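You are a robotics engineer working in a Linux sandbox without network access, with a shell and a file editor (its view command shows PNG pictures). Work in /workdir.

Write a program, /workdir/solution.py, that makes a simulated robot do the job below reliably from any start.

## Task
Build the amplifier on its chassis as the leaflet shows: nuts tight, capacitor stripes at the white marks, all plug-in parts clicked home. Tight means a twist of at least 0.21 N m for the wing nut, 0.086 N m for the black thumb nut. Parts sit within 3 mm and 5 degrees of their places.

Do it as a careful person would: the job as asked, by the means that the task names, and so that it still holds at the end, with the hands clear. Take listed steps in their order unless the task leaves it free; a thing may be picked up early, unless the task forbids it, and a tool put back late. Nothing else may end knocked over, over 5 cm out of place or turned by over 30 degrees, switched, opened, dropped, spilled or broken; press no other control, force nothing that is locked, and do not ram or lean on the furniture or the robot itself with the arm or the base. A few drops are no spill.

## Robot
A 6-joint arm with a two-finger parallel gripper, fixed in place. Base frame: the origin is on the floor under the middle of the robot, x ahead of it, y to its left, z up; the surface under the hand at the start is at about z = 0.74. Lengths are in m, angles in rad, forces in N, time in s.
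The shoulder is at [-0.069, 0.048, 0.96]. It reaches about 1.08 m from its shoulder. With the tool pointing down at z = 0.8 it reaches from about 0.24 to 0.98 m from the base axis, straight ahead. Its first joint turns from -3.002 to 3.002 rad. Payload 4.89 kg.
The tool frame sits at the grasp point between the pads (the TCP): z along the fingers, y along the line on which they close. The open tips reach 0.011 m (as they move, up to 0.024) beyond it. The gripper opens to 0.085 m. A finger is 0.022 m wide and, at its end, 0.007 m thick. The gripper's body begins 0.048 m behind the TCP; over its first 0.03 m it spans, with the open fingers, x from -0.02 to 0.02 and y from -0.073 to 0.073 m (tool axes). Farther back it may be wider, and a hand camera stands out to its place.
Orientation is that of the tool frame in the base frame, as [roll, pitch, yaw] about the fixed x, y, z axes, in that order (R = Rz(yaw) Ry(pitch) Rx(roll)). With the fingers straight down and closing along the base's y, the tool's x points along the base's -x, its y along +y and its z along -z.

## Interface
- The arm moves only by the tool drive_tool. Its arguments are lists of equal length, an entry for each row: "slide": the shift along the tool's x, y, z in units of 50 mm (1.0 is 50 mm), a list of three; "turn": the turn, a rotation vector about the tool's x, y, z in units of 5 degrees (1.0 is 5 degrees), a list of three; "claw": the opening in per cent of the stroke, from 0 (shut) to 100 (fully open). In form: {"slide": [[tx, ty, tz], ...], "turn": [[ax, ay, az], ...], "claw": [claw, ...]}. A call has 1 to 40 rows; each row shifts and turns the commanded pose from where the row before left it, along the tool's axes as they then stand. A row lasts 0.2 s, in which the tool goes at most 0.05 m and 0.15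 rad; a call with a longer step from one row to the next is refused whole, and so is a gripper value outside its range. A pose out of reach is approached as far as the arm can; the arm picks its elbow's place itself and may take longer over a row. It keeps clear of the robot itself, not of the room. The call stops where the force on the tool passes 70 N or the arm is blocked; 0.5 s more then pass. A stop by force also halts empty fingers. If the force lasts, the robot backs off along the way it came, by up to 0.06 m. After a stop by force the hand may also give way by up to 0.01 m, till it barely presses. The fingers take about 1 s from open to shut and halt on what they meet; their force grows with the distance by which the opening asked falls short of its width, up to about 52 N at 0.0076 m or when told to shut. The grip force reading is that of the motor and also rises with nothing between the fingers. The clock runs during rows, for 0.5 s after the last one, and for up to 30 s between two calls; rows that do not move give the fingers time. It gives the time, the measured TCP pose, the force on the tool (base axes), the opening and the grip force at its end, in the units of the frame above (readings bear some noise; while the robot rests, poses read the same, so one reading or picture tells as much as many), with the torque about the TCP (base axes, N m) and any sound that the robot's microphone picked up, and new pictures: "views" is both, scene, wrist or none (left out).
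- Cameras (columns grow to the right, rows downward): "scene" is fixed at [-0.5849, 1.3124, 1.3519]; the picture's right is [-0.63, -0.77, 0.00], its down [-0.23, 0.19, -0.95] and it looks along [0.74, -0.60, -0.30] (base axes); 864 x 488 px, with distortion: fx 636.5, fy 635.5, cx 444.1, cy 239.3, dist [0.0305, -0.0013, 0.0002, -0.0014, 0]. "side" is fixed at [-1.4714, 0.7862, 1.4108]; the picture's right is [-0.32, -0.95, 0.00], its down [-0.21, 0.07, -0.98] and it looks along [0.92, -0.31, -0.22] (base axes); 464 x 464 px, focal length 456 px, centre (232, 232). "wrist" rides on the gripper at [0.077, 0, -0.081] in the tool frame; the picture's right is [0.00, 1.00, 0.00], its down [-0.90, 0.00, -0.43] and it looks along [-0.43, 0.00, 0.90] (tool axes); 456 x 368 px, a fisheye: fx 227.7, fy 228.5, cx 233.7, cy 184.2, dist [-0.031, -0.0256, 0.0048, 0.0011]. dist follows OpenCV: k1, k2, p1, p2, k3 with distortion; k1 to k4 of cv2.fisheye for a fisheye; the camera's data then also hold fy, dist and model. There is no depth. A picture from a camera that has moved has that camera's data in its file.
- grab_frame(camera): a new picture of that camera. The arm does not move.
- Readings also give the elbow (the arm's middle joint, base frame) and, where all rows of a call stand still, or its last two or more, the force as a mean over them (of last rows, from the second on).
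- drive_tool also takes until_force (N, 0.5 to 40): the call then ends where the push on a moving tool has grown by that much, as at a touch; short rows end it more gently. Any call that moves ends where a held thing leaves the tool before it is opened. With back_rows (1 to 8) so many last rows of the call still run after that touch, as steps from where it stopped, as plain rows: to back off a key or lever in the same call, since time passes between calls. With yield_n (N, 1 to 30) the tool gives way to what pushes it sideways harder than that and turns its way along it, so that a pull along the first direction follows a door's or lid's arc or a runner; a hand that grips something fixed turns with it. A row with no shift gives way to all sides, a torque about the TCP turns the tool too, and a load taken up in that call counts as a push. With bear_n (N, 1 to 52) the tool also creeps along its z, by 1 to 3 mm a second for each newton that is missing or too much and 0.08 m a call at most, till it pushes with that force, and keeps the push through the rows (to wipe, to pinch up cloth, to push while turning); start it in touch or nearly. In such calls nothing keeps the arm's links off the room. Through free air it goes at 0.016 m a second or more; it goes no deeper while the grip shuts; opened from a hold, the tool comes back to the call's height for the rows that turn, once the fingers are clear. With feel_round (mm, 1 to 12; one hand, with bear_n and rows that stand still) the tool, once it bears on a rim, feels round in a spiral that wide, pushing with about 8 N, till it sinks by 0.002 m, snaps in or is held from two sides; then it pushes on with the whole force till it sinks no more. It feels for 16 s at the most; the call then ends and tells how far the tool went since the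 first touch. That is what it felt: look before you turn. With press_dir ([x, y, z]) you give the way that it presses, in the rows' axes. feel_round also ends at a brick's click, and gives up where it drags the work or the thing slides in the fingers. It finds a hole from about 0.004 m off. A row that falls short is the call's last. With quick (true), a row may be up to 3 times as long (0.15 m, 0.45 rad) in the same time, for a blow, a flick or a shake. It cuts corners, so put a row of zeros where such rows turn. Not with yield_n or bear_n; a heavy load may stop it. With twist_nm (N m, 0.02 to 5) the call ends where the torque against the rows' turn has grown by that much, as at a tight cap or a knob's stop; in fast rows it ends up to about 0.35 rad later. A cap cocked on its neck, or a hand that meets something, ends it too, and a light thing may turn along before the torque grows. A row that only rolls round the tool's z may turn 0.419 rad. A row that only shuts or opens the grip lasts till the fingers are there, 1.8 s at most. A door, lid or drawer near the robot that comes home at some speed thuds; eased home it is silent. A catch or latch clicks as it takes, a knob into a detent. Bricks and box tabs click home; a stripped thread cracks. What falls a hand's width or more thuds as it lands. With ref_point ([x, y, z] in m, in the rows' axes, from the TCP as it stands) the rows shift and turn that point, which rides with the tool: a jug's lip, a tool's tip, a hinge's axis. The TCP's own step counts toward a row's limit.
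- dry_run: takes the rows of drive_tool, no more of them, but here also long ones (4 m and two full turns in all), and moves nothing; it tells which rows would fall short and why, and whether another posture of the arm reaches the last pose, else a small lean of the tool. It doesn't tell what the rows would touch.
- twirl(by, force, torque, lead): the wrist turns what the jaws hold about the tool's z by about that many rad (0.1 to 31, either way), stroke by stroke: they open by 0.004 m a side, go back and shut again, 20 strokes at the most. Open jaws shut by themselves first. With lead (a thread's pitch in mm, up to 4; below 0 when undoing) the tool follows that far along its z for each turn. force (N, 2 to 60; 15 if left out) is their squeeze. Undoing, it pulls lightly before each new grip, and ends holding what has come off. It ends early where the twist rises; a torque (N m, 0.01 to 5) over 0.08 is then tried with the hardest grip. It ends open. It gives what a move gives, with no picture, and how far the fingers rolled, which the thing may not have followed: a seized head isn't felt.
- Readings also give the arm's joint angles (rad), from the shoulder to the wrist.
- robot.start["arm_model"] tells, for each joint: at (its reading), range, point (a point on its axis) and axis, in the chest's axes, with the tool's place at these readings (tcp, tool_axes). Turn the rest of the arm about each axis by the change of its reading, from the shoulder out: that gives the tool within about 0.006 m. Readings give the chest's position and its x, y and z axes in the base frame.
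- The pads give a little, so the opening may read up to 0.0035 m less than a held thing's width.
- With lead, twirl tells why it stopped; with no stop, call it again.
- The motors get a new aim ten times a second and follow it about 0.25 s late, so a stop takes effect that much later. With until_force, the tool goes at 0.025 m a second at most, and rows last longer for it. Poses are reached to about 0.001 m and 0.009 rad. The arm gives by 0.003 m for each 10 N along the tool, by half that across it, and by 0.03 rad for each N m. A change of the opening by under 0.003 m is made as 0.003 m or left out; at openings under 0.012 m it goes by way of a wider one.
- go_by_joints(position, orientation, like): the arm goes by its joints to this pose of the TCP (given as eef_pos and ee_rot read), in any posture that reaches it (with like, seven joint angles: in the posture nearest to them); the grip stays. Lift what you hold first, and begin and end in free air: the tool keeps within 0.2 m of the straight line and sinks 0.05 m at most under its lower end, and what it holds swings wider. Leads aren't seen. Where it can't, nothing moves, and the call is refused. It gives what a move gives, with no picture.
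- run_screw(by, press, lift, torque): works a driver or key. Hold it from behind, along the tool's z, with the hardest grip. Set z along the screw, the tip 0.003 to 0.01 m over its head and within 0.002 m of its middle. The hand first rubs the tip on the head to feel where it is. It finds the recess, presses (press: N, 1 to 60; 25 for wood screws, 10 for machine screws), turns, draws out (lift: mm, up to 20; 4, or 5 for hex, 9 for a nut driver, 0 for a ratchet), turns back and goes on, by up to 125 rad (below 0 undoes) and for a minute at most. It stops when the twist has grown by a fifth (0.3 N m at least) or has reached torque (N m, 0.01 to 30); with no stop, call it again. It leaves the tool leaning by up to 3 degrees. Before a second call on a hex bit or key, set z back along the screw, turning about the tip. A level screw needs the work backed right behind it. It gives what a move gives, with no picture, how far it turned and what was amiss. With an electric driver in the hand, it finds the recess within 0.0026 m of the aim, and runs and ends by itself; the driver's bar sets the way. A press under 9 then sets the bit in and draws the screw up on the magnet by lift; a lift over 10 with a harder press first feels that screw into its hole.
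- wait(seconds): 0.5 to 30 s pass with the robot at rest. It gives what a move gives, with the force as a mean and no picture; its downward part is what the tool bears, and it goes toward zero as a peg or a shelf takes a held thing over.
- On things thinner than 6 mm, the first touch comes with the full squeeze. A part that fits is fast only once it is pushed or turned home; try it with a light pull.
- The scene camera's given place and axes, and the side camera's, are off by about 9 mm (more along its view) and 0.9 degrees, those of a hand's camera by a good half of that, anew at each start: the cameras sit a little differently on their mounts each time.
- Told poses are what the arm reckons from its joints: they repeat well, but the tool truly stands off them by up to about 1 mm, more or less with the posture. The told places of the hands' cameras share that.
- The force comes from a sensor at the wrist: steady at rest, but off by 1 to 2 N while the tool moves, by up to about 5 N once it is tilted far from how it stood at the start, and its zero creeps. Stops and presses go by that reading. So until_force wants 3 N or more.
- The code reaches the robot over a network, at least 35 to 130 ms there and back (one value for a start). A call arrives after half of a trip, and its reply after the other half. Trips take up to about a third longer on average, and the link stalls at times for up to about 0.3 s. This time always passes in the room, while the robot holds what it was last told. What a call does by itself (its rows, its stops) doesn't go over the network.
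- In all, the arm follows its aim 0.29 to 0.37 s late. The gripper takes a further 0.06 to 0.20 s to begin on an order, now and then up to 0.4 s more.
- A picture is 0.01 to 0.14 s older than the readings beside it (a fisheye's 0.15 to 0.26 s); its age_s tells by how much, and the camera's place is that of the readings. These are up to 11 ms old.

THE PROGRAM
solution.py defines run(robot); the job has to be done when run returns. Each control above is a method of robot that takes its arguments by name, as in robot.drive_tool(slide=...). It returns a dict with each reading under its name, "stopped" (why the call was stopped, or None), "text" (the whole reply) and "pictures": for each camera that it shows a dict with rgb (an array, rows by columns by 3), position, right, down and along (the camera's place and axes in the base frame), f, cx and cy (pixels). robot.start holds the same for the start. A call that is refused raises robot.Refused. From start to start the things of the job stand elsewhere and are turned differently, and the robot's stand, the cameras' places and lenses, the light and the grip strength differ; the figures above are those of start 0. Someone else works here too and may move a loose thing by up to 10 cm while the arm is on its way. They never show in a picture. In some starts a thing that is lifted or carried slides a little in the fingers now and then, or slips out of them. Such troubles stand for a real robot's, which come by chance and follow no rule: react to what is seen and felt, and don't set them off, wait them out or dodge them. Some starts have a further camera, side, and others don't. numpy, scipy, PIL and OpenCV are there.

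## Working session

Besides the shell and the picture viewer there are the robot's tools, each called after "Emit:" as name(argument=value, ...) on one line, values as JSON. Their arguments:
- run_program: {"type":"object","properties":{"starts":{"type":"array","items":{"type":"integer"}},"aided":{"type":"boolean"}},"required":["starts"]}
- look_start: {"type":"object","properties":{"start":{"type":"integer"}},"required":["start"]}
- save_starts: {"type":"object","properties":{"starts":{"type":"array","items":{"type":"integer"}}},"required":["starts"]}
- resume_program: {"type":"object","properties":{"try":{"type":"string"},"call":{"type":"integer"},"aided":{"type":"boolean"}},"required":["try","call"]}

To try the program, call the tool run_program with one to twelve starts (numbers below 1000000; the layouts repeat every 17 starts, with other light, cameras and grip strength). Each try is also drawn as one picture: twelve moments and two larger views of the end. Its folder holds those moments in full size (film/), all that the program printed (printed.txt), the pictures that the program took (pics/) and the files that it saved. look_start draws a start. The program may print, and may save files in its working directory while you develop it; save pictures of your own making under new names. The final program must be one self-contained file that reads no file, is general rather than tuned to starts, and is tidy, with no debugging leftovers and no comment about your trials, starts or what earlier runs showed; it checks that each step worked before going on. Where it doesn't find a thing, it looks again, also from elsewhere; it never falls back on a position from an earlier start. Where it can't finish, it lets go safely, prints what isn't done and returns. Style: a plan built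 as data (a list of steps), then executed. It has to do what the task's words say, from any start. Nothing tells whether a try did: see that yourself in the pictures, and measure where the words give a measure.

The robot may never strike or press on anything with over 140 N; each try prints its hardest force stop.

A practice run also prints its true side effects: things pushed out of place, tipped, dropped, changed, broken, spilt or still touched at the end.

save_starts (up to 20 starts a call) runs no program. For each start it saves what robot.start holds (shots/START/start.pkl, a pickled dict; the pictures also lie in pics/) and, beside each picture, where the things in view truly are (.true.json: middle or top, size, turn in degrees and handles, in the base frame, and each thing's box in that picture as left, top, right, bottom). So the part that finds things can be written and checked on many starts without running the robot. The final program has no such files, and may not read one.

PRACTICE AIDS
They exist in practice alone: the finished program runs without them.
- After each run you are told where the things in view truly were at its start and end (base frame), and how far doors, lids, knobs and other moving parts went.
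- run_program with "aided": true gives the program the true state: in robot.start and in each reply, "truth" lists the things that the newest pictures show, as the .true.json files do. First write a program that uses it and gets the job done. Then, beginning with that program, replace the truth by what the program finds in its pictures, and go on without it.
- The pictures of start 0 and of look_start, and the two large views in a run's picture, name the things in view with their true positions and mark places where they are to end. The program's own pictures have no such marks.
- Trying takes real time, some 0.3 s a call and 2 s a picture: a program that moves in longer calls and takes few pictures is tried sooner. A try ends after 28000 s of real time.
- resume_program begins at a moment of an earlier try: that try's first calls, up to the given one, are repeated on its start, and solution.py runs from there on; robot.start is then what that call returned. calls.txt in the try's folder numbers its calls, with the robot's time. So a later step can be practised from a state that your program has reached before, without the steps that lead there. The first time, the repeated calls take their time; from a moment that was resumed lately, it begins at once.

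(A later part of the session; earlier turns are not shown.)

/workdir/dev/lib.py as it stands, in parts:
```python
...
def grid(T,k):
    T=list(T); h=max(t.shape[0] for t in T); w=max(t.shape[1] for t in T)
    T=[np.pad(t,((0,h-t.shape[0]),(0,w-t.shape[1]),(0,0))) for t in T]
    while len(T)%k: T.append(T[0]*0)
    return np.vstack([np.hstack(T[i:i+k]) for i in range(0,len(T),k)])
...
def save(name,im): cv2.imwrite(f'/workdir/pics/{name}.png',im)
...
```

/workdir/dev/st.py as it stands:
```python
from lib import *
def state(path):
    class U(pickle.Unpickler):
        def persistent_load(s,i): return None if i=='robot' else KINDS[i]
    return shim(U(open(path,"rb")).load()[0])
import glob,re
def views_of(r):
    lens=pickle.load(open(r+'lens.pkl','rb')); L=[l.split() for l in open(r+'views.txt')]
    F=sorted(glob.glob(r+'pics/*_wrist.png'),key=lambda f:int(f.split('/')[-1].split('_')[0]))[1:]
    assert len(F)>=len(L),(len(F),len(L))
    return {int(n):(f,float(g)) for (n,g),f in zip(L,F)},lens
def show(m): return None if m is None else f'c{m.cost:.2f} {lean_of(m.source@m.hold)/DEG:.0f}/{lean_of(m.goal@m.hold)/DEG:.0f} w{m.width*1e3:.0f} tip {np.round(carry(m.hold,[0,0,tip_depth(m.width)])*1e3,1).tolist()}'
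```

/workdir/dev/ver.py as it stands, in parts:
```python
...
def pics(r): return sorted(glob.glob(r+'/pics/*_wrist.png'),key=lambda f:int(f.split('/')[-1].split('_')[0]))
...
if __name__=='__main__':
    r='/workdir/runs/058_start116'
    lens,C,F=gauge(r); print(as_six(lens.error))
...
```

Emit:
run_program(starts=[118,119,120,121,122,123,124,125,126,127,128,132], aided=false)

```text
start 118: the program ran to its end; ended at 2932 s after 1509 calls; force stops 0; side effects: none; picture: runs/060_start118/film.png
truly, at the start (base frame, m): rubber pad middle [0.464, 0.327, 0.762], turned -92.0 degrees; ring transformer middle [0.383, -0.145, 0.755], turned -94.0 degrees; clamp disc middle [0.55, 0.324, 0.762], turned -92.0 degrees; green main board middle [0.812, -0.285, 0.753], turned 175.0 degrees; wing nut middle [0.674, 0.129, 0.746], turned 108.0 degrees; black thumb nut middle [0.296, 0.348, 0.748], turned 165.0 degrees; black thumb nut middle [0.624, 0.277, 0.75], turned -118.0 degrees; white ceramic fuse middle [0.477, -0.469, 0.753], turned -83.0 degrees; white ceramic fuse middle [0.509, -0.465, 0.753], turned -83.0 degrees; yellow fuse cover middle [0.718, -0.477, 0.749], turned -133.0 degrees; blue relay middle [0.682, 0.204, 0.746], turned 138.0 degrees; striped capacitor middle [0.397, -0.306, 0.752], turned -23.0 degrees; striped capacitor middle [0.611, -0.282, 0.752], turned 16.0 degrees; red amplifier card middle [0.408, 0.017, 0.747], turned -111.0 degrees; red amplifier card middle [0.675, -0.158, 0.747], turned -6.0 degrees; blue control board middle [0.509, -0.377, 0.755], turned -26.0 degrees
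truly, at the end (base frame, m): rubber pad middle [0.538, 0.118, 0.75], turned -151.0 degrees; ring transformer middle [0.538, 0.118, 0.767], turned -49.0 degrees; clamp disc middle [0.538, 0.119, 0.784], turned -107.0 degrees; green main board middle [0.538, -0.046, 0.773], turned -90.0 degrees; wing nut middle [0.538, 0.118, 0.794], turned -129.0 degrees; black thumb nut middle [0.599, 0.049, 0.772], turned 119.0 degrees; black thumb nut middle [0.477, -0.143, 0.772], turned 144.0 degrees; yellow fuse cover middle [0.508, 0.02, 0.772], turned -180.0 degrees; blue relay middle [0.566, 0.02, 0.776], turned 90.0 degrees; striped capacitor middle [0.498, -0.031, 0.782], turned -90.0 degrees; striped capacitor middle [0.578, -0.031, 0.782], turned -90.0 degrees; red amplifier card middle [0.568, -0.118, 0.784], turned -90.0 degrees; red amplifier card middle [0.568, -0.08, 0.785], turned -90.0 degrees; blue control board middle [0.504, -0.092, 0.778], turned -90.0 degrees; grey ribbed knob middle [0.504, -0.072, 0.792], turned -158.0 degrees; grey ribbed knob middle [0.504, -0.097, 0.792], turned 112.0 degrees
Done: rubber pad on the bolt.
Done: ring transformer on the pad.
Done: clamp disc on the transformer.
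Done: wing nut.
Done: main board on the studs.
Done: back thumb nut.
Done: front thumb nut.
Done: back fuse.
Done: front fuse.
Setback: the arm stopped: stopped in row 4: the held thing left the tool; the commanded pose is now the measured one.
Done: relay.
Done: fuse cover.
Done: back capacitor.
Done: front capacitor.
Done: left amplifier card.
Done: right amplifier card.
Done: control board.
Setback: the grey knob stopped -1.4 mm over its seat.
Done: left grey knob.
Done: middle grey knob.
Done: orange knob.
The amplifier is built.

start 119: the program ran to its end; ended at 2914 s after 1496 calls; force stops 0; side effects: none; picture: runs/060_start119/film.png
truly, at the start (base frame, m): rubber pad middle [0.188, 0.711, 0.762], turned -45.0 degrees; ring transformer middle [0.245, 0.638, 0.755], turned -162.0 degrees; clamp disc middle [0.249, 0.772, 0.762], turned -45.0 degrees; green main board middle [0.842, 0.391, 0.753], turned -62.0 degrees; wing nut middle [0.322, 0.713, 0.746], turned 117.0 degrees; black thumb nut middle [0.174, 0.502, 0.748], turned 6.0 degrees; black thumb nut middle [0.165, 0.828, 0.748], turned 57.0 degrees; yellow fuse cover middle [0.662, 0.101, 0.749], turned 117.0 degrees; blue relay middle [0.267, 0.927, 0.746], turned -96.0 degrees; striped capacitor middle [0.643, 0.248, 0.752], turned 25.0 degrees; striped capacitor middle [0.765, 0.268, 0.752], turned -144.0 degrees; red amplifier card middle [0.336, 0.428, 0.747], turned 20.0 degrees; red amplifier card middle [0.557, 0.215, 0.747], turned -19.0 degrees; blue control board middle [0.298, 0.273, 0.755], turned -132.0 degrees; grey ribbed knob middle [0.838, 0.158, 0.748], turned 65.0 degrees; grey ribbed knob middle [0.508, 0.158, 0.748], turned -86.0 degrees
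truly, at the end (base frame, m): rubber pad middle [0.369, 0.606, 0.75], turned -21.0 degrees; ring transformer middle [0.368, 0.606, 0.767], turned -177.0 degrees; clamp disc middle [0.368, 0.606, 0.784], turned -75.0 degrees; green main board middle [0.485, 0.49, 0.773], turned -45.0 degrees; wing nut middle [0.368, 0.606, 0.794], turned -100.0 degrees; black thumb nut middle [0.46, 0.6, 0.772], turned -12.0 degrees; black thumb nut middle [0.51, 0.378, 0.772], turned -12.0 degrees; yellow fuse cover middle [0.417, 0.515, 0.772], turned 45.0 degrees; blue relay middle [0.458, 0.556, 0.776], turned -45.0 degrees; striped capacitor middle [0.446, 0.472, 0.782], turned -47.0 degrees; striped capacitor middle [0.502, 0.528, 0.782], turned -46.0 degrees; red amplifier card middle [0.557, 0.46, 0.784], turned -45.0 degrees; red amplifier card middle [0.53, 0.487, 0.784], turned -45.0 degrees; blue control board middle [0.493, 0.433, 0.778], turned -45.0 degrees; grey ribbed knob middle [0.497, 0.429, 0.792], turned 37.0 degrees; grey ribbed knob middle [0.479, 0.447, 0.792], turned -85.0 degrees
Done: rubber pad on the bolt.
Done: ring transformer on the pad.
Done: clamp disc on the transformer.
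Done: wing nut.
Done: main board on the studs.
Done: back thumb nut.
Done: front thumb nut.
Done: back fuse.
Done: front fuse.
Done: relay.
Done: fuse cover.
Done: back capacitor.
Done: front capacitor.
Done: left amplifier card.
Done: right amplifier card.
Done: control board.
Done: left grey knob.
Done: middle grey knob.
Done: orange knob.
The amplifier is built.

start 120: the program ran to its end; ended at 2667 s after 1407 calls; force stops 0; side effects: none; picture: runs/060_start120/film.png
truly, at the start (base frame, m): rubber pad middle [0.301, 0.594, 0.762], turned -54.0 degrees; ring transformer middle [0.352, 0.395, 0.755], turned -1.0 degrees; clamp disc middle [0.371, 0.645, 0.762], turned -54.0 degrees; green main board middle [0.985, 0.293, 0.753], turned 98.0 degrees; wing nut middle [0.439, 0.622, 0.746], turned 25.0 degrees; black thumb nut middle [0.286, 0.523, 0.748], turned -171.0 degrees; black thumb nut middle [0.188, 0.499, 0.748], turned -159.0 degrees; white ceramic fuse middle [0.726, 0.066, 0.753], turned -48.0 degrees; white ceramic fuse middle [0.75, 0.087, 0.753], turned -48.0 degrees; yellow fuse cover middle [0.556, 0.229, 0.749], turned 11.0 degrees; blue relay middle [0.371, 0.539, 0.746], turned 98.0 degrees; striped capacitor middle [0.768, 0.152, 0.752], turned 40.0 degrees; striped capacitor middle [0.784, 0.216, 0.752], turned -96.0 degrees; red amplifier card middle [0.727, 0.266, 0.747], turned 141.0 degrees; red amplifier card middle [0.477, 0.274, 0.747], turned 97.0 degrees; blue control board middle [0.612, -0.007, 0.755], turned -30.0 degrees
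truly, at the end (base frame, m): rubber pad middle [0.474, 0.499, 0.75], turned -114.0 degrees; ring transformer middle [0.473, 0.499, 0.767], turned -1.0 degrees; clamp disc middle [0.473, 0.499, 0.784], turned -69.0 degrees; green main board middle [0.59, 0.382, 0.773], turned -45.0 degrees; wing nut middle [0.474, 0.499, 0.794], turned -87.0 degrees; black thumb nut middle [0.616, 0.272, 0.772], turned -20.0 degrees; black thumb nut middle [0.566, 0.494, 0.772], turned -70.0 degrees; yellow fuse cover middle [0.522, 0.408, 0.772], turned -45.0 degrees; blue relay middle [0.563, 0.449, 0.776], turned -45.0 degrees; striped capacitor middle [0.551, 0.365, 0.782], turned -45.0 degrees; striped capacitor middle [0.608, 0.421, 0.782], turned -46.0 degrees; red amplifier card middle [0.635, 0.38, 0.784], turned -45.0 degrees; red amplifier card middle [0.662, 0.353, 0.784], turned -45.0 degrees; blue control board middle [0.599, 0.326, 0.778], turned -45.0 degrees; grey ribbed knob middle [0.585, 0.34, 0.792], turned 98.0 degrees; grey ribbed knob middle [0.602, 0.322, 0.792], turned -11.0 degrees
Done: rubber pad on the bolt.
Done: ring transformer on the pad.
Done: clamp disc on the transformer.
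Done: wing nut.
Done: main board on the studs.
Done: back thumb nut.
Done: front thumb nut.
Done: back fuse.
Done: front fuse.
Done: relay.
Done: fuse cover.
Done: back capacitor.
Done: front capacitor.
Done: left amplifier card.
Done: right amplifier card.
Done: control board.
Done: left grey knob.
Done: middle grey knob.
Done: orange knob.
The amplifier is built.

start 121: the program ran to its end; ended at 2404 s after 1335 calls; force stops 0; side effects: none; picture: runs/060_start121/film.png
truly, at the start (base frame, m): rubber pad middle [0.339, 0.521, 0.762], turned -24.0 degrees; ring transformer middle [0.306, 0.374, 0.755], turned -64.0 degrees; clamp disc middle [0.374, 0.599, 0.762], turned -24.0 degrees; green main board middle [0.936, 0.368, 0.753], turned 166.0 degrees; wing nut middle [0.462, 0.641, 0.746], turned 99.0 degrees; black thumb nut middle [0.249, 0.459, 0.748], turned -46.0 degrees; black thumb nut middle [0.243, 0.522, 0.748], turned 9.0 degrees; yellow fuse cover middle [0.88, 0.181, 0.749], turned 69.0 degrees; blue relay middle [0.288, 0.671, 0.746], turned -2.0 degrees; striped capacitor middle [0.569, -0.028, 0.752], turned 135.0 degrees; striped capacitor middle [0.805, 0.243, 0.76], turned -116.0 degrees; red amplifier card middle [0.407, 0.275, 0.747], turned 64.0 degrees; red amplifier card middle [0.788, 0.089, 0.747], turned 126.0 degrees; blue control board middle [0.725, 0.23, 0.755], turned -69.0 degrees; grey ribbed knob middle [0.854, 0.113, 0.748], turned -167.0 degrees; grey ribbed knob middle [0.919, 0.055, 0.748], turned 167.0 degrees
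truly, at the end (base frame, m): rubber pad middle [0.437, 0.464, 0.75], turned -71.0 degrees; ring transformer middle [0.437, 0.464, 0.767], turned -64.0 degrees; clamp disc middle [0.437, 0.464, 0.784], turned -27.0 degrees; green main board middle [0.554, 0.348, 0.773], turned -45.0 degrees; wing nut middle [0.437, 0.464, 0.794], turned 80.0 degrees; black thumb nut middle [0.529, 0.459, 0.772], turned 3.0 degrees; black thumb nut middle [0.579, 0.237, 0.772], turned -24.0 degrees; yellow fuse cover middle [0.486, 0.374, 0.772], turned 45.0 degrees; blue relay middle [0.527, 0.415, 0.776], turned -45.0 degrees; striped capacitor middle [0.515, 0.33, 0.782], turned -46.0 degrees; striped capacitor middle [0.571, 0.387, 0.782], turned -45.0 degrees; red amplifier card middle [0.626, 0.319, 0.784], turned -45.0 degrees; red amplifier card middle [0.599, 0.346, 0.784], turned -45.0 degrees; blue control board middle [0.562, 0.292, 0.778], turned -45.0 degrees; grey ribbed knob middle [0.548, 0.306, 0.792], turned -166.0 degrees; grey ribbed knob middle [0.566, 0.288, 0.792], turned 151.0 degrees
Done: rubber pad on the bolt.
Done: ring transformer on the pad.
Done: clamp disc on the transformer.
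Done: wing nut.
Done: main board on the studs.
Done: back thumb nut.
Done: front thumb nut.
Done: back fuse.
Done: front fuse.
Done: relay.
Done: fuse cover.
Done: back capacitor.
Done: front capacitor.
Done: left amplifier card.
Done: right amplifier card.
Done: control board.
Done: left grey knob.
Done: middle grey knob.
Done: orange knob.
The amplifier is built.

start 122: the program ran to its end; ended at 2813 s after 1411 calls; force stops 0; side effects: none; picture: runs/060_start122/film.png
truly, at the start (base frame, m): rubber pad middle [0.49, 0.307, 0.762], turned -111.0 degrees; ring transformer middle [0.647, 0.182, 0.755], turned -93.0 degrees; clamp disc middle [0.57, 0.276, 0.762], turned -111.0 degrees; green main board middle [0.736, -0.478, 0.753], turned 89.0 degrees; wing nut middle [0.484, 0.178, 0.746], turned 107.0 degrees; black thumb nut middle [0.315, 0.367, 0.748], turned -108.0 degrees; black thumb nut middle [0.392, 0.388, 0.748], turned 93.0 degrees; white ceramic fuse middle [0.346, -0.523, 0.753], turned -51.0 degrees; white ceramic fuse middle [0.371, -0.503, 0.753], turned -51.0 degrees; yellow fuse cover middle [0.616, -0.277, 0.749], turned 13.0 degrees; blue relay middle [0.356, 0.181, 0.746], turned 15.0 degrees; striped capacitor middle [0.424, -0.391, 0.752], turned 122.0 degrees; striped capacitor middle [0.717, -0.24, 0.752], turned 43.0 degrees; red amplifier card middle [0.4, -0.124, 0.747], turned -25.0 degrees; red amplifier card middle [0.384, -0.205, 0.747], turned -110.0 degrees; blue control board middle [0.565, -0.468, 0.755], turned -77.0 degrees
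truly, at the end (base frame, m): rubber pad middle [0.538, 0.068, 0.75], turned -174.0 degrees; ring transformer middle [0.538, 0.068, 0.767], turned -94.0 degrees; clamp disc middle [0.538, 0.068, 0.784], turned -148.0 degrees; green main board middle [0.538, -0.097, 0.773], turned -90.0 degrees; wing nut middle [0.538, 0.068, 0.794], turned 42.0 degrees; black thumb nut middle [0.599, -0.001, 0.772], turned 118.0 degrees; black thumb nut middle [0.477, -0.193, 0.772], turned -43.0 degrees; yellow fuse cover middle [0.508, -0.031, 0.772], turned 0.0 degrees; blue relay middle [0.566, -0.03, 0.776], turned 90.0 degrees; striped capacitor middle [0.578, -0.081, 0.782], turned -90.0 degrees; striped capacitor middle [0.498, -0.082, 0.782], turned -91.0 degrees; red amplifier card middle [0.568, -0.13, 0.784], turned -90.0 degrees; red amplifier card middle [0.568, -0.168, 0.784], turned -90.0 degrees; blue control board middle [0.504, -0.143, 0.778], turned -90.0 degrees; grey ribbed knob middle [0.504, -0.148, 0.792], turned 11.0 degrees; grey ribbed knob middle [0.504, -0.123, 0.792], turned 158.0 degrees
Done: rubber pad on the bolt.
Done: ring transformer on the pad.
Done: clamp disc on the transformer.
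Done: wing nut.
Done: main board on the studs.
Done: back thumb nut.
Done: front thumb nut.
Done: back fuse.
Done: front fuse.
Done: relay.
Done: fuse cover.
Done: back capacitor.
Done: front capacitor.
Done: left amplifier card.
Done: right amplifier card.
Done: control board.
Done: left grey knob.
Done: middle grey knob.
Done: orange knob.
The amplifier is built.

start 123: the program ran to its end; ended at 2723 s after 1449 calls; force stops 0; side effects: none; picture: runs/060_start123/film.png
truly, at the start (base frame, m): rubber pad middle [0.274, 0.678, 0.762], turned -25.0 degrees; ring transformer middle [0.203, 0.608, 0.755], turned 113.0 degrees; clamp disc middle [0.31, 0.756, 0.762], turned -25.0 degrees; green main board middle [0.956, 0.499, 0.753], turned 10.0 degrees; wing nut middle [0.284, 0.834, 0.746], turned 4.0 degrees; black thumb nut middle [0.096, 0.652, 0.748], turned -140.0 degrees; black thumb nut middle [0.144, 0.723, 0.748], turned 135.0 degrees; yellow fuse cover middle [0.888, 0.202, 0.749], turned -19.0 degrees; blue relay middle [0.32, 0.623, 0.746], turned -147.0 degrees; striped capacitor middle [0.816, 0.33, 0.76], turned 8.0 degrees; striped capacitor middle [0.767, 0.293, 0.76], turned -80.0 degrees; red amplifier card middle [0.384, 0.494, 0.747], turned 174.0 degrees; red amplifier card middle [0.701, 0.317, 0.75], turned 42.0 degrees; blue control board middle [0.741, 0.391, 0.755], turned -35.0 degrees; grey ribbed knob middle [0.431, 0.219, 0.748], turned 91.0 degrees; grey ribbed knob middle [0.551, 0.252, 0.748], turned -53.0 degrees
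truly, at the end (base frame, m): rubber pad middle [0.438, 0.606, 0.75], turned 4.0 degrees; ring transformer middle [0.438, 0.606, 0.767], turned 98.0 degrees; clamp disc middle [0.438, 0.606, 0.784], turned -40.0 degrees; green main board middle [0.555, 0.49, 0.773], turned -45.0 degrees; wing nut middle [0.438, 0.606, 0.794], turned 93.0 degrees; black thumb nut middle [0.58, 0.378, 0.772], turned -64.0 degrees; black thumb nut middle [0.53, 0.6, 0.772], turned -176.0 degrees; yellow fuse cover middle [0.487, 0.515, 0.772], turned -45.0 degrees; blue relay middle [0.528, 0.556, 0.776], turned -45.0 degrees; striped capacitor middle [0.573, 0.529, 0.782], turned -45.0 degrees; striped capacitor middle [0.516, 0.472, 0.782], turned -45.0 degrees; red amplifier card middle [0.627, 0.461, 0.784], turned -45.0 degrees; red amplifier card middle [0.6, 0.488, 0.784], turned -45.0 degrees; blue control board middle [0.563, 0.433, 0.778], turned -45.0 degrees; grey ribbed knob middle [0.549, 0.448, 0.792], turned 71.0 degrees; grey ribbed knob middle [0.567, 0.43, 0.792], turned -83.0 degrees
Done: rubber pad on the bolt.
Done: ring transformer on the pad.
Done: clamp disc on the transformer.
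Done: wing nut.
Setback: the arm stopped: stopped in row 4: the held thing left the tool; the commanded pose is now the measured one.
Done: main board on the studs.
Setback: the arm stopped: stopped in row 4: the held thing left the tool; the commanded pose is now the measured one.
Done: back thumb nut.
Done: front thumb nut.
Done: back fuse.
Done: front fuse.
Done: relay.
Done: fuse cover.
Done: back capacitor.
Done: front capacitor.
Done: left amplifier card.
Done: right amplifier card.
Done: control board.
Done: left grey knob.
Done: middle grey knob.
Done: orange knob.
The amplifier is built.

start 124: the program ran to its end; ended at 2454 s after 1181 calls; force stops 3, the hardest at 88 N; side effects: spk shell was pushed out of place; picture: runs/060_start124/film.png
truly, at the start (base frame, m): rubber pad middle [0.268, 0.56, 0.762], turned -41.0 degrees; ring transformer middle [0.177, 0.472, 0.755], turned -150.0 degrees; clamp disc middle [0.325, 0.625, 0.762], turned -41.0 degrees; green main board middle [0.901, 0.312, 0.753], turned 123.0 degrees; wing nut middle [0.545, 0.545, 0.746], turned 64.0 degrees; black thumb nut middle [0.09, 0.598, 0.748], turned -25.0 degrees; black thumb nut middle [0.211, 0.421, 0.748], turned -135.0 degrees; yellow fuse cover middle [0.721, -0.078, 0.749], turned 110.0 degrees; blue relay middle [0.42, 0.632, 0.746], turned 101.0 degrees; striped capacitor middle [0.709, 0.118, 0.752], turned 43.0 degrees; striped capacitor middle [0.838, 0.134, 0.752], turned -49.0 degrees; red amplifier card middle [0.84, -0.038, 0.747], turned -73.0 degrees; red amplifier card middle [0.728, 0.034, 0.747], turned 87.0 degrees; blue control board middle [0.445, 0.186, 0.755], turned -40.0 degrees; grey ribbed knob middle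 [0.561, 0.115, 0.748], turned 44.0 degrees; grey ribbed knob middle [0.468, 0.096, 0.748], turned -168.0 degrees
truly, at the end (base frame, m): rubber pad middle [0.438, 0.464, 0.75], turned -103.0 degrees; ring transformer middle [0.438, 0.464, 0.767], turned -167.0 degrees; clamp disc middle [0.438, 0.465, 0.784], turned -57.0 degrees; green main board middle [0.555, 0.348, 0.773], turned -45.0 degrees; wing nut middle [0.438, 0.464, 0.794], turned -97.0 degrees; black thumb nut middle [0.58, 0.237, 0.772], turned -74.0 degrees; black thumb nut middle [0.53, 0.459, 0.772], turned 151.0 degrees; yellow fuse cover middle [0.721, -0.078, 0.749], turned 110.0 degrees; blue relay middle [0.42, 0.632, 0.746], turned 101.0 degrees; striped capacitor middle [0.709, 0.118, 0.752], turned 43.0 degrees; striped capacitor middle [0.838, 0.134, 0.752], turned -49.0 degrees; red amplifier card middle [0.84, -0.038, 0.747], turned -73.0 degrees; red amplifier card middle [0.728, 0.034, 0.747], turned 87.0 degrees; blue control board middle [0.445, 0.186, 0.755], turned -40.0 degrees; grey ribbed knob middle [0.561, 0.115, 0.748], turned 44.0 degrees; grey ribbed knob middle [0.468, 0.096, 0.748], turned -168.0 degrees
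Done: rubber pad on the bolt.
Done: ring transformer on the pad.
Done: clamp disc on the transformer.
Done: wing nut.
Done: main board on the studs.
Done: back thumb nut.
Done: front thumb nut.
Setback: the fuse does not click home.
Setback: no fuse is to be seen with room to grip it.
Setback: the fuse does not come up in the fingers.
Setback: the arm stopped: stopped in row 34: the force on the tool passed its limit at 83 N (the readings are from after the stop); the commanded pose is now the measured one.
Setback: the arm stopped: stopped in row 31: the force on the tool passed its limit at 76 N (the readings are from after the stop); the commanded pose is now the measured one.
Setback: the arm stopped: stopped in row 33: the force on the tool passed its limit at 88 N (the readings are from after the stop); the commanded pose is now the measured one.
Not done: back fuse, front fuse, relay, fuse cover, back capacitor, front capacitor, left amplifier card, right amplifier card, control board, left grey knob, middle grey knob, orange knob.

start 125: the program ran to its end; ended at 2075 s after 982 calls; force stops 0; side effects: none; picture: runs/060_start125/film.png
truly, at the start (base frame, m): rubber pad middle [0.283, 0.55, 0.762], turned -43.0 degrees; ring transformer middle [0.347, 0.223, 0.755], turned -62.0 degrees; clamp disc middle [0.342, 0.613, 0.762], turned -43.0 degrees; green main board middle [0.953, 0.202, 0.753], turned 36.0 degrees; wing nut middle [0.438, 0.542, 0.746], turned 54.0 degrees; black thumb nut middle [0.275, 0.432, 0.748], turned 148.0 degrees; black thumb nut middle [0.26, 0.63, 0.748], turned -56.0 degrees; white ceramic fuse middle [0.817, -0.05, 0.753], turned -64.0 degrees; yellow fuse cover middle [1.049, 0.034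, 0.749], turned 12.0 degrees; blue relay middle [0.294, 0.365, 0.746], turned 59.0 degrees; striped capacitor middle [0.733, -0.091, 0.752], turned -112.0 degrees; striped capacitor middle [0.74, 0.06, 0.752], turned 67.0 degrees; red amplifier card middle [0.651, 0.027, 0.747], turned 54.0 degrees; red amplifier card middle [0.83, 0.062, 0.747], turned 73.0 degrees; blue control board middle [0.722, 0.202, 0.755], turned 128.0 degrees; grey ribbed knob middle [0.522, 0.102, 0.748], turned 146.0 degrees
truly, at the end (base frame, m): rubber pad middle [0.475, 0.43, 0.75], turned -92.0 degrees; ring transformer middle [0.474, 0.429, 0.767], turned -32.0 degrees; clamp disc middle [0.475, 0.43, 0.784], turned -58.0 degrees; green main board middle [0.953, 0.202, 0.753], turned 36.0 degrees; wing nut middle [0.398, 0.519, 0.746], turned 32.0 degrees; black thumb nut middle [0.275, 0.432, 0.748], turned 148.0 degrees; black thumb nut middle [0.26, 0.63, 0.748], turned -56.0 degrees; white ceramic fuse middle [0.817, -0.05, 0.753], turned -64.0 degrees; white ceramic fuse middle [0.845, -0.035, 0.753], turned -64.0 degrees; yellow fuse cover middle [1.049, 0.034, 0.749], turned 12.0 degrees; blue relay middle [0.294, 0.365, 0.746], turned 59.0 degrees; striped capacitor middle [0.733, -0.091, 0.752], turned -112.0 degrees; striped capacitor middle [0.74, 0.06, 0.752], turned 67.0 degrees; red amplifier card middle [0.651, 0.027, 0.747], turned 54.0 degrees; red amplifier card middle [0.83, 0.062, 0.747], turned 73.0 degrees; blue control board middle [0.722, 0.202, 0.755], turned 128.0 degrees
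Done: rubber pad on the bolt.
Done: ring transformer on the pad.
Done: clamp disc on the transformer.
Setback: the wing nut does not lie as it did.
Setback: the wing nut does not come up in the fingers.
Setback: the wing nut cannot be taken so that it fits.
Setback: the wing nut cannot be taken so that it fits.
Setback: the wing nut cannot be taken so that it fits.
Setback: the wing nut cannot be taken so that it fits.
Not done: wing nut, main board on the studs, back thumb nut, front thumb nut, back fuse, front fuse, relay, fuse cover, back capacitor, front capacitor, left amplifier card, right amplifier card, control board, left grey knob, middle grey knob, orange knob.

start 126: the program ran to its end; ended at 3325 s after 1706 calls; force stops 0; side effects: none; picture: runs/060_start126/film.png
truly, at the start (base frame, m): rubber pad middle [0.198, 0.728, 0.762], turned -49.0 degrees; ring transformer middle [0.23, 0.638, 0.755], turned 131.0 degrees; clamp disc middle [0.263, 0.784, 0.762], turned -49.0 degrees; green main board middle [0.832, 0.457, 0.753], turned -106.0 degrees; wing nut middle [0.372, 0.769, 0.746], turned -34.0 degrees; black thumb nut middle [0.126, 0.504, 0.748], turned -163.0 degrees; black thumb nut middle [0.101, 0.739, 0.748], turned 63.0 degrees; yellow fuse cover middle [0.894, 0.154, 0.749], turned 165.0 degrees; blue relay middle [0.319, 0.728, 0.746], turned -157.0 degrees; striped capacitor middle [0.746, 0.212, 0.752], turned 111.0 degrees; striped capacitor middle [0.69, 0.296, 0.752], turned 28.0 degrees; red amplifier card middle [0.444, 0.344, 0.747], turned -153.0 degrees; red amplifier card middle [0.378, 0.393, 0.747], turned -62.0 degrees; blue control board middle [0.497, 0.167, 0.755], turned -170.0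 degrees; grey ribbed knob middle [0.399, 0.252, 0.748], turned 157.0 degrees; grey ribbed knob middle [0.64, 0.415, 0.748], turned -166.0 degrees
truly, at the end (base frame, m): rubber pad middle [0.368, 0.606, 0.75], turned -21.0 degrees; ring transformer middle [0.368, 0.605, 0.767], turned 117.0 degrees; clamp disc middle [0.368, 0.605, 0.784], turned -62.0 degrees; green main board middle [0.485, 0.49, 0.773], turned -45.0 degrees; wing nut middle [0.368, 0.605, 0.794], turned -91.0 degrees; black thumb nut middle [0.46, 0.6, 0.772], turned -13.0 degrees; black thumb nut middle [0.51, 0.378, 0.772], turned 76.0 degrees; yellow fuse cover middle [0.417, 0.515, 0.772], turned 135.0 degrees; blue relay middle [0.458, 0.556, 0.776], turned -45.0 degrees; striped capacitor middle [0.446, 0.472, 0.782], turned -45.0 degrees; striped capacitor middle [0.503, 0.529, 0.782], turned -45.0 degrees; red amplifier card middle [0.53, 0.487, 0.784], turned -45.0 degrees; red amplifier card middle [0.557, 0.46, 0.784], turned -45.0 degrees; blue control board middle [0.494, 0.433, 0.778], turned -45.0 degrees; grey ribbed knob middle [0.48, 0.447, 0.792], turned 174.0 degrees; grey ribbed knob middle [0.497, 0.43, 0.792], turned 146.0 degrees
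Done: rubber pad on the bolt.
Done: ring transformer on the pad.
Done: clamp disc on the transformer.
Done: wing nut.
Done: main board on the studs.
Done: back thumb nut.
Done: front thumb nut.
Done: back fuse.
Done: front fuse.
Done: relay.
Done: fuse cover.
Done: back capacitor.
Done: front capacitor.
Done: left amplifier card.
Setback: the arm stopped: stopped in row 7: the held thing left the tool; the commanded pose is now the measured one.
Done: right amplifier card.
Setback: the control board has slid in the fingers.
Done: control board.
Done: left grey knob.
Done: middle grey knob.
Done: orange knob.
The amplifier is built.

start 127: the program ran to its end; ended at 3506 s after 1787 calls; force stops 0; side effects: none; picture: runs/060_start127/film.png
truly, at the start (base frame, m): rubber pad middle [0.313, 0.695, 0.762], turned -38.0 degrees; ring transformer middle [0.1, 0.587, 0.755], turned -149.0 degrees; clamp disc middle [0.366, 0.763, 0.762], turned -38.0 degrees; green main board middle [0.908, 0.396, 0.753], turned 29.0 degrees; wing nut middle [0.448, 0.712, 0.746], turned -170.0 degrees; black thumb nut middle [0.29, 0.569, 0.748], turned -86.0 degrees; black thumb nut middle [0.179, 0.646, 0.748], turned 42.0 degrees; yellow fuse cover middle [0.796, 0.129, 0.749], turned -62.0 degrees; blue relay middle [0.137, 0.706, 0.746], turned -141.0 degrees; striped capacitor middle [0.705, 0.199, 0.752], turned -68.0 degrees; striped capacitor middle [0.781, 0.286, 0.752], turned -112.0 degrees; red amplifier card middle [0.467, 0.348, 0.747], turned 28.0 degrees; red amplifier card middle [0.681, 0.24, 0.753], turned -30.0 degrees; blue control board middle [0.719, 0.443, 0.755], turned -46.0 degrees; grey ribbed knob middle [0.498, 0.214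, 0.748], turned -112.0 degrees; grey ribbed knob middle [0.432, 0.179, 0.748], turned 0.0 degrees
truly, at the end (base frame, m): rubber pad middle [0.403, 0.57, 0.75], turned -5.0 degrees; ring transformer middle [0.402, 0.569, 0.767], turned -179.0 degrees; clamp disc middle [0.402, 0.57, 0.784], turned -54.0 degrees; green main board middle [0.521, 0.453, 0.773], turned -45.0 degrees; wing nut middle [0.403, 0.57, 0.794], turned -98.0 degrees; black thumb nut middle [0.495, 0.564, 0.772], turned 37.0 degrees; black thumb nut middle [0.545, 0.342, 0.772], turned -105.0 degrees; yellow fuse cover middle [0.453, 0.479, 0.772], turned -135.0 degrees; blue relay middle [0.494, 0.52, 0.776], turned 135.0 degrees; striped capacitor middle [0.538, 0.492, 0.782], turned -47.0 degrees; striped capacitor middle [0.482, 0.436, 0.783], turned -45.0 degrees; red amplifier card middle [0.565, 0.451, 0.785], turned -45.0 degrees; red amplifier card middle [0.681, 0.24, 0.753], turned -30.0 degrees; blue control board middle [0.719, 0.443, 0.755], turned -46.0 degrees; grey ribbed knob middle [0.498, 0.214, 0.748], turned -112.0 degrees; grey ribbed knob middle [0.432, 0.179, 0.748], turned 0.0 degrees
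Done: rubber pad on the bolt.
Done: ring transformer on the pad.
Done: clamp disc on the transformer.
Done: wing nut.
Done: main board on the studs.
Done: back thumb nut.
Done: front thumb nut.
Done: back fuse.
Done: front fuse.
Done: relay.
Done: fuse cover.
Done: back capacitor.
Done: front capacitor.
Done: left amplifier card.
Setback: no amplifier card is to be seen with room to grip it.
Setback: no amplifier card is to be seen with room to grip it.
Setback: no amplifier card is to be seen with room to grip it.
Setback: no amplifier card is to be seen with room to grip it.
Setback: no amplifier card is to be seen with room to grip it.
Setback: no amplifier card is to be seen with room to grip it.
Not done: right amplifier card, control board, left grey knob, middle grey knob, orange knob.

start 128: the program ran to its end; ended at 2945 s after 1523 calls; force stops 0; side effects: none; picture: runs/060_start128/film.png
truly, at the start (base frame, m): rubber pad middle [0.267, 0.622, 0.762], turned -41.0 degrees; ring transformer middle [0.368, 0.606, 0.755], turned -39.0 degrees; clamp disc middle [0.323, 0.688, 0.762], turned -41.0 degrees; green main board middle [0.858, 0.402, 0.753], turned 60.0 degrees; wing nut middle [0.424, 0.708, 0.746], turned 61.0 degrees; black thumb nut middle [0.167, 0.438, 0.748], turned -31.0 degrees; black thumb nut middle [0.235, 0.739, 0.748], turned -93.0 degrees; yellow fuse cover middle [0.475, 0.105, 0.749], turned 75.0 degrees; blue relay middle [0.127, 0.511, 0.746], turned -4.0 degrees; striped capacitor middle [0.768, 0.085, 0.752], turned 55.0 degrees; striped capacitor middle [0.754, 0.267, 0.752], turned -124.0 degrees; red amplifier card middle [0.963, 0.263, 0.747], turned -57.0 degrees; red amplifier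 card middle [0.528, 0.206, 0.747], turned 63.0 degrees; blue control board middle [0.437, 0.26, 0.755], turned -161.0 degrees; grey ribbed knob middle [0.725, 0.127, 0.748], turned -52.0 degrees; grey ribbed knob middle [0.819, -0.004, 0.748], turned 176.0 degrees
truly, at the end (base frame, m): rubber pad middle [0.439, 0.537, 0.75], turned -103.0 degrees; ring transformer middle [0.439, 0.537, 0.767], turned -39.0 degrees; clamp disc middle [0.439, 0.537, 0.784], turned -57.0 degrees; green main board middle [0.556, 0.42, 0.773], turned -45.0 degrees; wing nut middle [0.439, 0.537, 0.794], turned -91.0 degrees; black thumb nut middle [0.531, 0.531, 0.772], turned -3.0 degrees; black thumb nut middle [0.58, 0.309, 0.772], turned 115.0 degrees; yellow fuse cover middle [0.488, 0.446, 0.772], turned 45.0 degrees; blue relay middle [0.529, 0.486, 0.776], turned -45.0 degrees; striped capacitor middle [0.517, 0.402, 0.782], turned -45.0 degrees; striped capacitor middle [0.574, 0.459, 0.782], turned -45.0 degrees; red amplifier card middle [0.601, 0.417, 0.784], turned -45.0 degrees; red amplifier card middle [0.628, 0.391, 0.784], turned -45.0 degrees; blue control board middle [0.564, 0.363, 0.778], turned -45.0 degrees; grey ribbed knob middle [0.55, 0.378, 0.792], turned -53.0 degrees; grey ribbed knob middle [0.568, 0.36, 0.792], turned -175.0 degrees
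Done: rubber pad on the bolt.
Done: ring transformer on the pad.
Done: clamp disc on the transformer.
Done: wing nut.
Setback: the main board does not lie as it did.
Done: main board on the studs.
Done: back thumb nut.
Done: front thumb nut.
Done: back fuse.
Done: front fuse.
Done: relay.
Done: fuse cover.
Done: back capacitor.
Done: front capacitor.
Done: left amplifier card.
Done: right amplifier card.
Done: control board.
Done: left grey knob.
Done: middle grey knob.
Done: orange knob.
The amplifier is built.

start 132: the program ran to its end; ended at 3715 s after 1945 calls; force stops 0; side effects: none; picture: runs/060_start132/film.png
truly, at the start (base frame, m): rubber pad middle [0.204, 0.677, 0.762], turned -48.0 degrees; ring transformer middle [0.37, 0.784, 0.755], turned -68.0 degrees; clamp disc middle [0.268, 0.735, 0.762], turned -48.0 degrees; green main board middle [0.925, 0.377, 0.753], turned -133.0 degrees; wing nut middle [0.31, 0.68, 0.746], turned 130.0 degrees; black thumb nut middle [0.136, 0.485, 0.748], turned -146.0 degrees; black thumb nut middle [0.122, 0.63, 0.75], turned -35.0 degrees; yellow fuse cover middle [0.727, 0.334, 0.749], turned -148.0 degrees; blue relay middle [0.184, 0.595, 0.746], turned 36.0 degrees; striped capacitor middle [0.614, 0.167, 0.752], turned -55.0 degrees; striped capacitor middle [0.552, 0.234, 0.752], turned 17.0 degrees; red amplifier card middle [0.817, 0.125, 0.747], turned -159.0 degrees; red amplifier card middle [0.73, 0.06, 0.747], turned -50.0 degrees; blue control board middle [0.43, 0.186, 0.755], turned -47.0 degrees; grey ribbed knob middle [0.673, 0.271, 0.748], turned -99.0 degrees; grey ribbed knob middle [0.701, 0.413, 0.748], turned 28.0 degrees
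truly, at the end (base frame, m): rubber pad middle [0.369, 0.606, 0.75], turned -19.0 degrees; ring transformer middle [0.369, 0.606, 0.767], turned -83.0 degrees; clamp disc middle [0.368, 0.606, 0.784], turned -62.0 degrees; green main board middle [0.485, 0.489, 0.773], turned -45.0 degrees; wing nut middle [0.369, 0.606, 0.794], turned -85.0 degrees; black thumb nut middle [0.46, 0.6, 0.772], turned 165.0 degrees; black thumb nut middle [0.51, 0.378, 0.772], turned -134.0 degrees; yellow fuse cover middle [0.418, 0.514, 0.772], turned 135.0 degrees; blue relay middle [0.459, 0.555, 0.776], turned -45.0 degrees; striped capacitor middle [0.447, 0.471, 0.782], turned -45.0 degrees; striped capacitor middle [0.503, 0.528, 0.782], turned -45.0 degrees; red amplifier card middle [0.557, 0.459, 0.784], turned -45.0 degrees; red amplifier card middle [0.53, 0.486, 0.784], turned -45.0 degrees; blue control board middle [0.494, 0.432, 0.778], turned -45.0 degrees; grey ribbed knob middle [0.48, 0.446, 0.792], turned -114.0 degrees; grey ribbed knob middle [0.497, 0.429, 0.792], turned -17.0 degrees
Done: rubber pad on the bolt.
Done: ring transformer on the pad.
Done: clamp disc on the transformer.
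Done: wing nut.
Done: main board on the studs.
Done: back thumb nut.
Setback: no thumb nut is to be seen with room to grip it.
Setback: no thumb nut is to be seen with room to grip it.
Done: front thumb nut.
Done: back fuse.
Done: front fuse.
Setback: the relay stopped 5.9 mm over its seat.
Done: relay.
Done: fuse cover.
Done: back capacitor.
Done: front capacitor.
Done: left amplifier card.
Done: right amplifier card.
Done: control board.
Done: left grey knob.
Done: middle grey knob.
Done: orange knob.
The amplifier is built.
```

```bash
cd /workdir/dev; cat > sheet.py <<'E'
import sys
from ver import *
r,a,b=sys.argv[1],int(sys.argv[2]),int(sys.argv[3]); step=int(sys.argv[4]) if len(sys.argv)>4 else 1; k=float(sys.argv[5]) if len(sys.argv)>5 else .5
T=[]
F=[f for f in pics('/workdir/runs/'+r) if a<=int(f.split('/')[-1].split('_')[0])<=b][::step]
for f in F[:36]:
    im=cv2.imread(f)[:320,40:420]; im=cv2.resize(im,None,fx=k,fy=k,interpolation=cv2.INTER_AREA); im=(255*(im/255.)**.8).astype(np.uint8); cv2.putText(im,f.split('/')[-1].split('_')[0],(3,14),0,.5,(255,255,255),1); T.append(im)
print(len(F)); save('sheet',grid(T,int(1400/T[0].shape[1])))
E
ls ../runs/060_start124/pics/*wrist.png | sed 's/.*\///; s/_.*//' | sort -n | awk '$1>700' | tr '\n' ' '; python sheet.py 060_start124 720 900 1 .6
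```

```text
723 725 727 729 740 836 838 840 842 844 846 857 899 901 903 905 907 909 912 914 916 918 920 922 924 927 929 931 933 935 937 940 942 944 946 948 950 952 955 957 959 961 963 965 967 969 971 973 976 978 980 982 984 986 988 990 992 994 996 998 1000 1002 1004 1006 1008 1010 1012 1014 1016 1020 1022 1024 1026 1028 1030 1032 1034 1037 1039 1041 1043 1045 1047 1049 1051 1054 1056 1058 1060 1062 1064 1066 1068 1070 1072 1074 1076 1078 1080 1082 1084 1087 1089 1091 1093 1095 1097 1099 1101 1104 1106 1108 1110 1112 1114 1116 1118 1120 1122 1124 1126 1128 1130 1132 1134 1137 1139 1141 1143 1145 1147 1149 1151 1153 1155 1158 1161 1163 1165 1167 1169 1171 1173 1183 1185 1188 1190 1192 1194 1196 1198 1200 1202 1204 1206 1208 1210 1212 1214 1216 1219 1221 1223 1225 1227 1229 1231 1233 1235 1237 1239 1243 1245 13
```

View /workdir/pics/sheet.png

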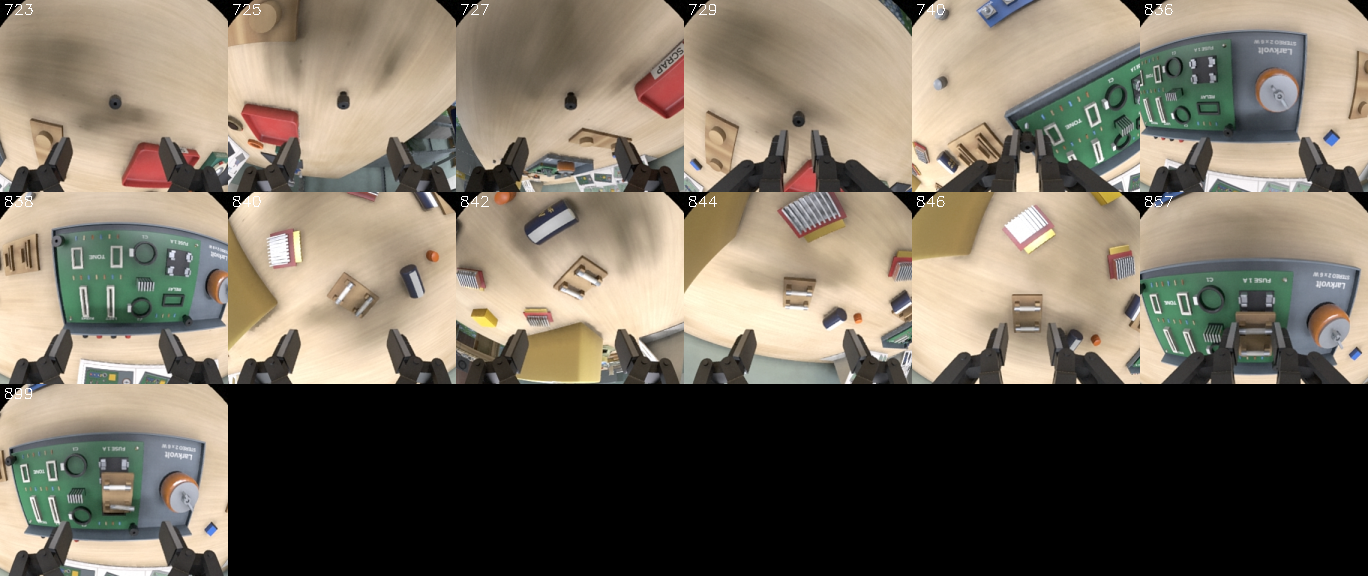

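```bash
cd /workdir/dev; sed -n 1,85p ../src/p30*.py | grep -v "^$"; sed -n 117,175p ../src/p30*.py; python - <<'E'
from ver import *
r='/workdir/runs/060_start124/pics/'
T=[cv2.resize(cv2.imread(r+f'{n}_wrist.png')[y-70:y+70,x-70:x+70],None,fx=3,fy=3,interpolation=cv2.INTER_CUBIC) for n,x,y in ((842,250,143),(844,230,168),(846,233,205),(857,234,235))]
save('z124',grid(T,4))
E
```

```text
# ---------------------------------------------------------------- the kit (millimetres)
UPRIGHT, INVERTED = np.eye(4), turn(math.pi * X)
X_UP, X_DOWN = turn(-90 * DEG * Y), turn(90 * DEG * Y)
Y_UP = turn(90 * DEG * X)
SPINS = 24
class Grip:
    """Two opposite faces of a part: the axis through them, their distance and their extent.
    The pads must cover the least share of that extent. A grip with a cost is a makeshift for a
    part that lies far off or close to another. One with a dip is for faces so low that the tips
    may bear on what the part lies on.
    """
    def __init__(self, axis, width, corner, opposite, least=0.25, cost=0.0, dip=0.0):
        self.axis, self.width, self.least, self.cost, self.dip = axis, width * MM, least, cost, dip * MM
        self.opening = min(STROKE, self.width + 0.007)
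        steps = [np.linspace(a, b, 1 if a == b else 7) for a, b in zip(corner, opposite)]
        self.patch = np.array(list(itertools.product(*steps))) * MM
@dataclass(eq=False)
class Kind:
    """A part's frame has its origin under its middle and z along the way it is put on.
    colours: the paints to look out for; stances: the ways it can rest; twins: how many turns about
    z leave it the same; two_ended: so does turning it over; cylinder: it can be gripped from all
    round; rests: how high over the bench it may be laid out; sure: the merit that close views of
    it must reach; squeeze: how far under its width the fingers are told to shut; tilts: the angles
    about x (degrees) from which it rights itself; tumbles: more ways it can rest after a fall;
    cradled: what it rests on is as wide as itself, so the fingers have to stay over that.
    """
    name: str
    colours: str
    solids: list
    grips: list = ()
    stances: tuple = (UPRIGHT,)
    twins: int = 1
    two_ended: bool = False
    cylinder: bool = False
    rests: tuple = (0.0,)
    sure: float = 0.5
    squeeze: float = 0.01
    tilts: tuple = (0,)
    tumbles: tuple = ()
    cradled: bool = False
    def __post_init__(self):
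        self.corners = np.vstack([solid.corners for solid in self.solids])
        self.middle = (self.corners.min(0) + self.corners.max(0)) / 2
        self.radius = lengths(self.corners - self.middle).max()
        self.skin = np.vstack([solid.edges(np.ones(3), 0.014)[0] for solid in self.solids])
        self.core = np.vstack([solid.middle + share * (solid.corners - solid.middle)
                               for solid in self.solids for share in (0.45, 0.8)])
    def middle_at(self, pose):
        return carry(pose, self.middle)
    def lowest(self, pose):
        return carry(pose, self.corners)[:, 2].min()
    def highest(self, pose):
        return carry(pose, self.corners)[:, 2].max()
    def resting(self, orientation, place, level):
        """The pose with this orientation whose middle is over a place and that rests on a level."""
        pose = shift(*-self.middle_at(orientation)) @ orientation
        return shift(place[0], place[1], level - self.lowest(pose)) @ pose
    def turned_over(self, pose):
        return pose @ turned_about(UPRIGHT, self.middle * Z, math.pi * X)
    def same_as(self, pose):
        """All poses in which the part fills the same place."""
        ends = [pose] + [self.turned_over(pose)] * self.two_ended
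        return [end @ turn(k * math.tau / self.twins * Z) for end in ends for k in range(self.twins)]
DARK, PALE = 'black navy', 'steel grey white fins paper chassis'
STUDS = [(x, y) for x in (-96, 96) for y in (-61, 61)]
BOARD_X, BOLT_X = 47, -118
WING_OUTLINE = np.array([(1.2, 5), (8.7, 5), (15.8, 11), (15.6, 16), (6, 16)])
STRIPE = [(5.8, -2.65), (11.7, -4.7), (12.5, 0), (11.7, 4.7), (5.8, 2.65)]
    (*[Y_UP @ turn(roll * DEG * Z) for roll in (-16, 16, 0)], UPRIGHT),
    twins=2, sure=0.36, tilts=(0, -15, 15, -30, 30), tumbles=(turn(124 * DEG * X), INVERTED))
BOARD = Kind('main board', 'green', [
    Solid('green', (210, 140), (0, 2)),
    *[Solid('black', 32, (2, 10), (-15, y), bore=26) for y in (-40, 40)],
    *[Solid('white', (5, 10), (2, 10), (3, y)) for y in (-40, 40)],
    Solid('fins', (20, 12), (2, 26), (-15, 0)),
    Solid('black', (36, 20), (2, 8), (-66, 28), bore=(30, 14)),
    Solid('black', (38, 38), (2, 5), (-66, -30)),
    *[Solid('steel', size, (5, top), (-66 + end * x, fuse + y)) for end in (-1, 1) for fuse in (-41, -19)
      for size, top, x, y in (((6, 2.9), 12.3, 13, -5.2), ((6, 2.9), 12.3, 13, 5.2),
                              ((6, 6.5), 9, 13, 0), ((2.2, 7.2), 11.9, 17.8, 0))],
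    *[Solid('white', (10, 48), (2, 10), (x, 30), bore=(3, 41)) for x in (30, 68)],
    *[Solid('white', (15, 29), (2, 7), (x, -34), bore=(9, 23)) for x in (22, 74)]],
    [Grip(Y, 12, (-25, 0, 10), (-5, 0, 26)), Grip(X, 20, (-15, -6, 10), (-15, 6, 26))])
THUMB_NUT = Kind('thumb nut', DARK, [
    Solid('black', 8.8, (0, 8.4), bore=4.3), Solid('black', 15.2, (8.4, 18.6)),
    Solid('black', 13.2, (18.6, 20), bore=4.3)],
    [Grip(Y, 15.6, (0, 0, 8.5), (0, 0, 20)), Grip(Z, 20, (-3, -3, 10), (3, 3, 10), cost=2)],
    (X_UP, UPRIGHT, INVERTED), twins=SPINS, cylinder=True, sure=0.77)
FUSE = Kind('fuse', PALE, [
    Solid('white', 5.8, (6.7, 25.3)), Solid('steel', 6.2, (0, 6.7)), Solid('steel', 6.2, (25.3, 32))],
    [Grip(Z, 32, (-2, -2, 16), (2, 2, 16)), Grip(Y, 6, (-2, 0, 14), (2, 0, 18), cost=2)], (X_UP,),
    twins=SPINS, two_ended=True, cylinder=True, rests=(0.01, 0.0), squeeze=0.005, cradled=True)
RELAY = Kind('relay', 'blue', [
    Solid('black', (28.8, 12.8), (0, 3.5)), Solid('blue', (28.3, 12), (3.5, 26.3))],
    [Grip(X, 29, (0, -6, 8), (0, 6, 27)), Grip(Y, 13, (-10, 0, 8), (10, 0, 27)),
     Grip(Z, 26.6, (-8, -5, 13.3), (8, 5, 13.3), cost=2)],
    (Y_UP, UPRIGHT, X_UP, INVERTED), twins=2)
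COVER = Kind('fuse cover', 'yellow gold', [Solid('yellow', (44.8, 44.8), (0, 18.4))],
             [Grip(Y, 45, (-10, 0, 4), (10, 0, 19))], twins=4, tumbles=(X_UP, INVERTED))
CAPACITOR = Kind('capacitor', f'{DARK} {PALE}', [
    Solid('navy', 23.9, (0, 39)), Solid('navy', 25, (4, 4.01), sharp=False),
    Solid('white', STRIPE, (1.5, STRIPE_TOP))],
    [Grip(Y, 24.4, (0, 0, 10), (0, 0, 40)), Grip(Z, 40, (-6, -6, 20), (6, 6, 20), cost=2)],
    (X_UP, UPRIGHT, INVERTED), cylinder=True, sure=0.3)
CARD = Kind('amplifier card', f'red gold {PALE}', [
    Solid('gold', (2, 40.3), (0.1, 8.6)), Solid('red', (2, 50.1), (8.6, 43.6)),
    Solid('fins', (3, 38.2), (15.6, 43.5), (2.5, 0)), Solid('black', (2.6, 16), (20, 36), (-2.3, 0)),
    *[Solid('fins', (6.6, 1.4), (15.6, 43.5), (7.3, 4.6 * k), sharp=abs(k) == 4) for k in range(-4, 5)]],
    [Grip(Y, 38, (4, 0, 20), (10.5, 0, 40)), Grip(Y, 50, (-1, 0, 20), (1, 0, 40), cost=2),
     Grip(Z, 43.6, (-1, -8, 21.8), (1, 8, 21.8), cost=2)], (X_UP, X_DOWN), sure=0.35)
CONTROL = Kind('control board', 'blue', [
    Solid('blue', (80, 30), (9, 11)), Solid('yellow', (7, 22), (11, 21), (-35, 0)),
    *[Solid('black', (8, 22), (0, 9), (x, 0)) for x in (-26, 26)],
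    *[Solid('steel', (13, 13), (11, 18.4), (x, 0)) for x in POTS],
    *[Solid('steel', 6, (18.4, 31), (x, 0)) for x in POTS]],
    [Grip(Y, 13, (-1, 0, 12.5), (11, 0, 18.4)), Grip(X, 6, (5, 0, 20), (5, 0, 31), cost=2),
     Grip(X, 80, (0, -12, 10), (0, 12, 10), cost=2)],
    sure=0.4, tilts=(0, -30, 30), tumbles=tuple(turn(roll * DEG * X) for roll in (-124, -68, 68, 124)))
GREY_KNOB, ORANGE_KNOB = (
    Kind(f'{paint} knob', colours,
         [Solid(paint, 15.6, (0, 10.4), bore=6.4), Solid(paint, 14.4, (10.4, 14.9))],
         [Grip(Y, 16, (0, 0, 2), (0, 0, 12)), Grip(Z, 15, (-4, -4, 7.5), (4, 4, 7.5), cost=2)],
         twins=SPINS, cylinder=True, tilts=(0, 15, 30), tumbles=(X_UP, INVERTED))
    for paint, colours in (('grey', f'navy {PALE}'), ('orange', 'orange red')))

CARD_RACK = Kind('card rack', 'wood', [
    Solid('wood', (90, 64), (0, 8)),
```

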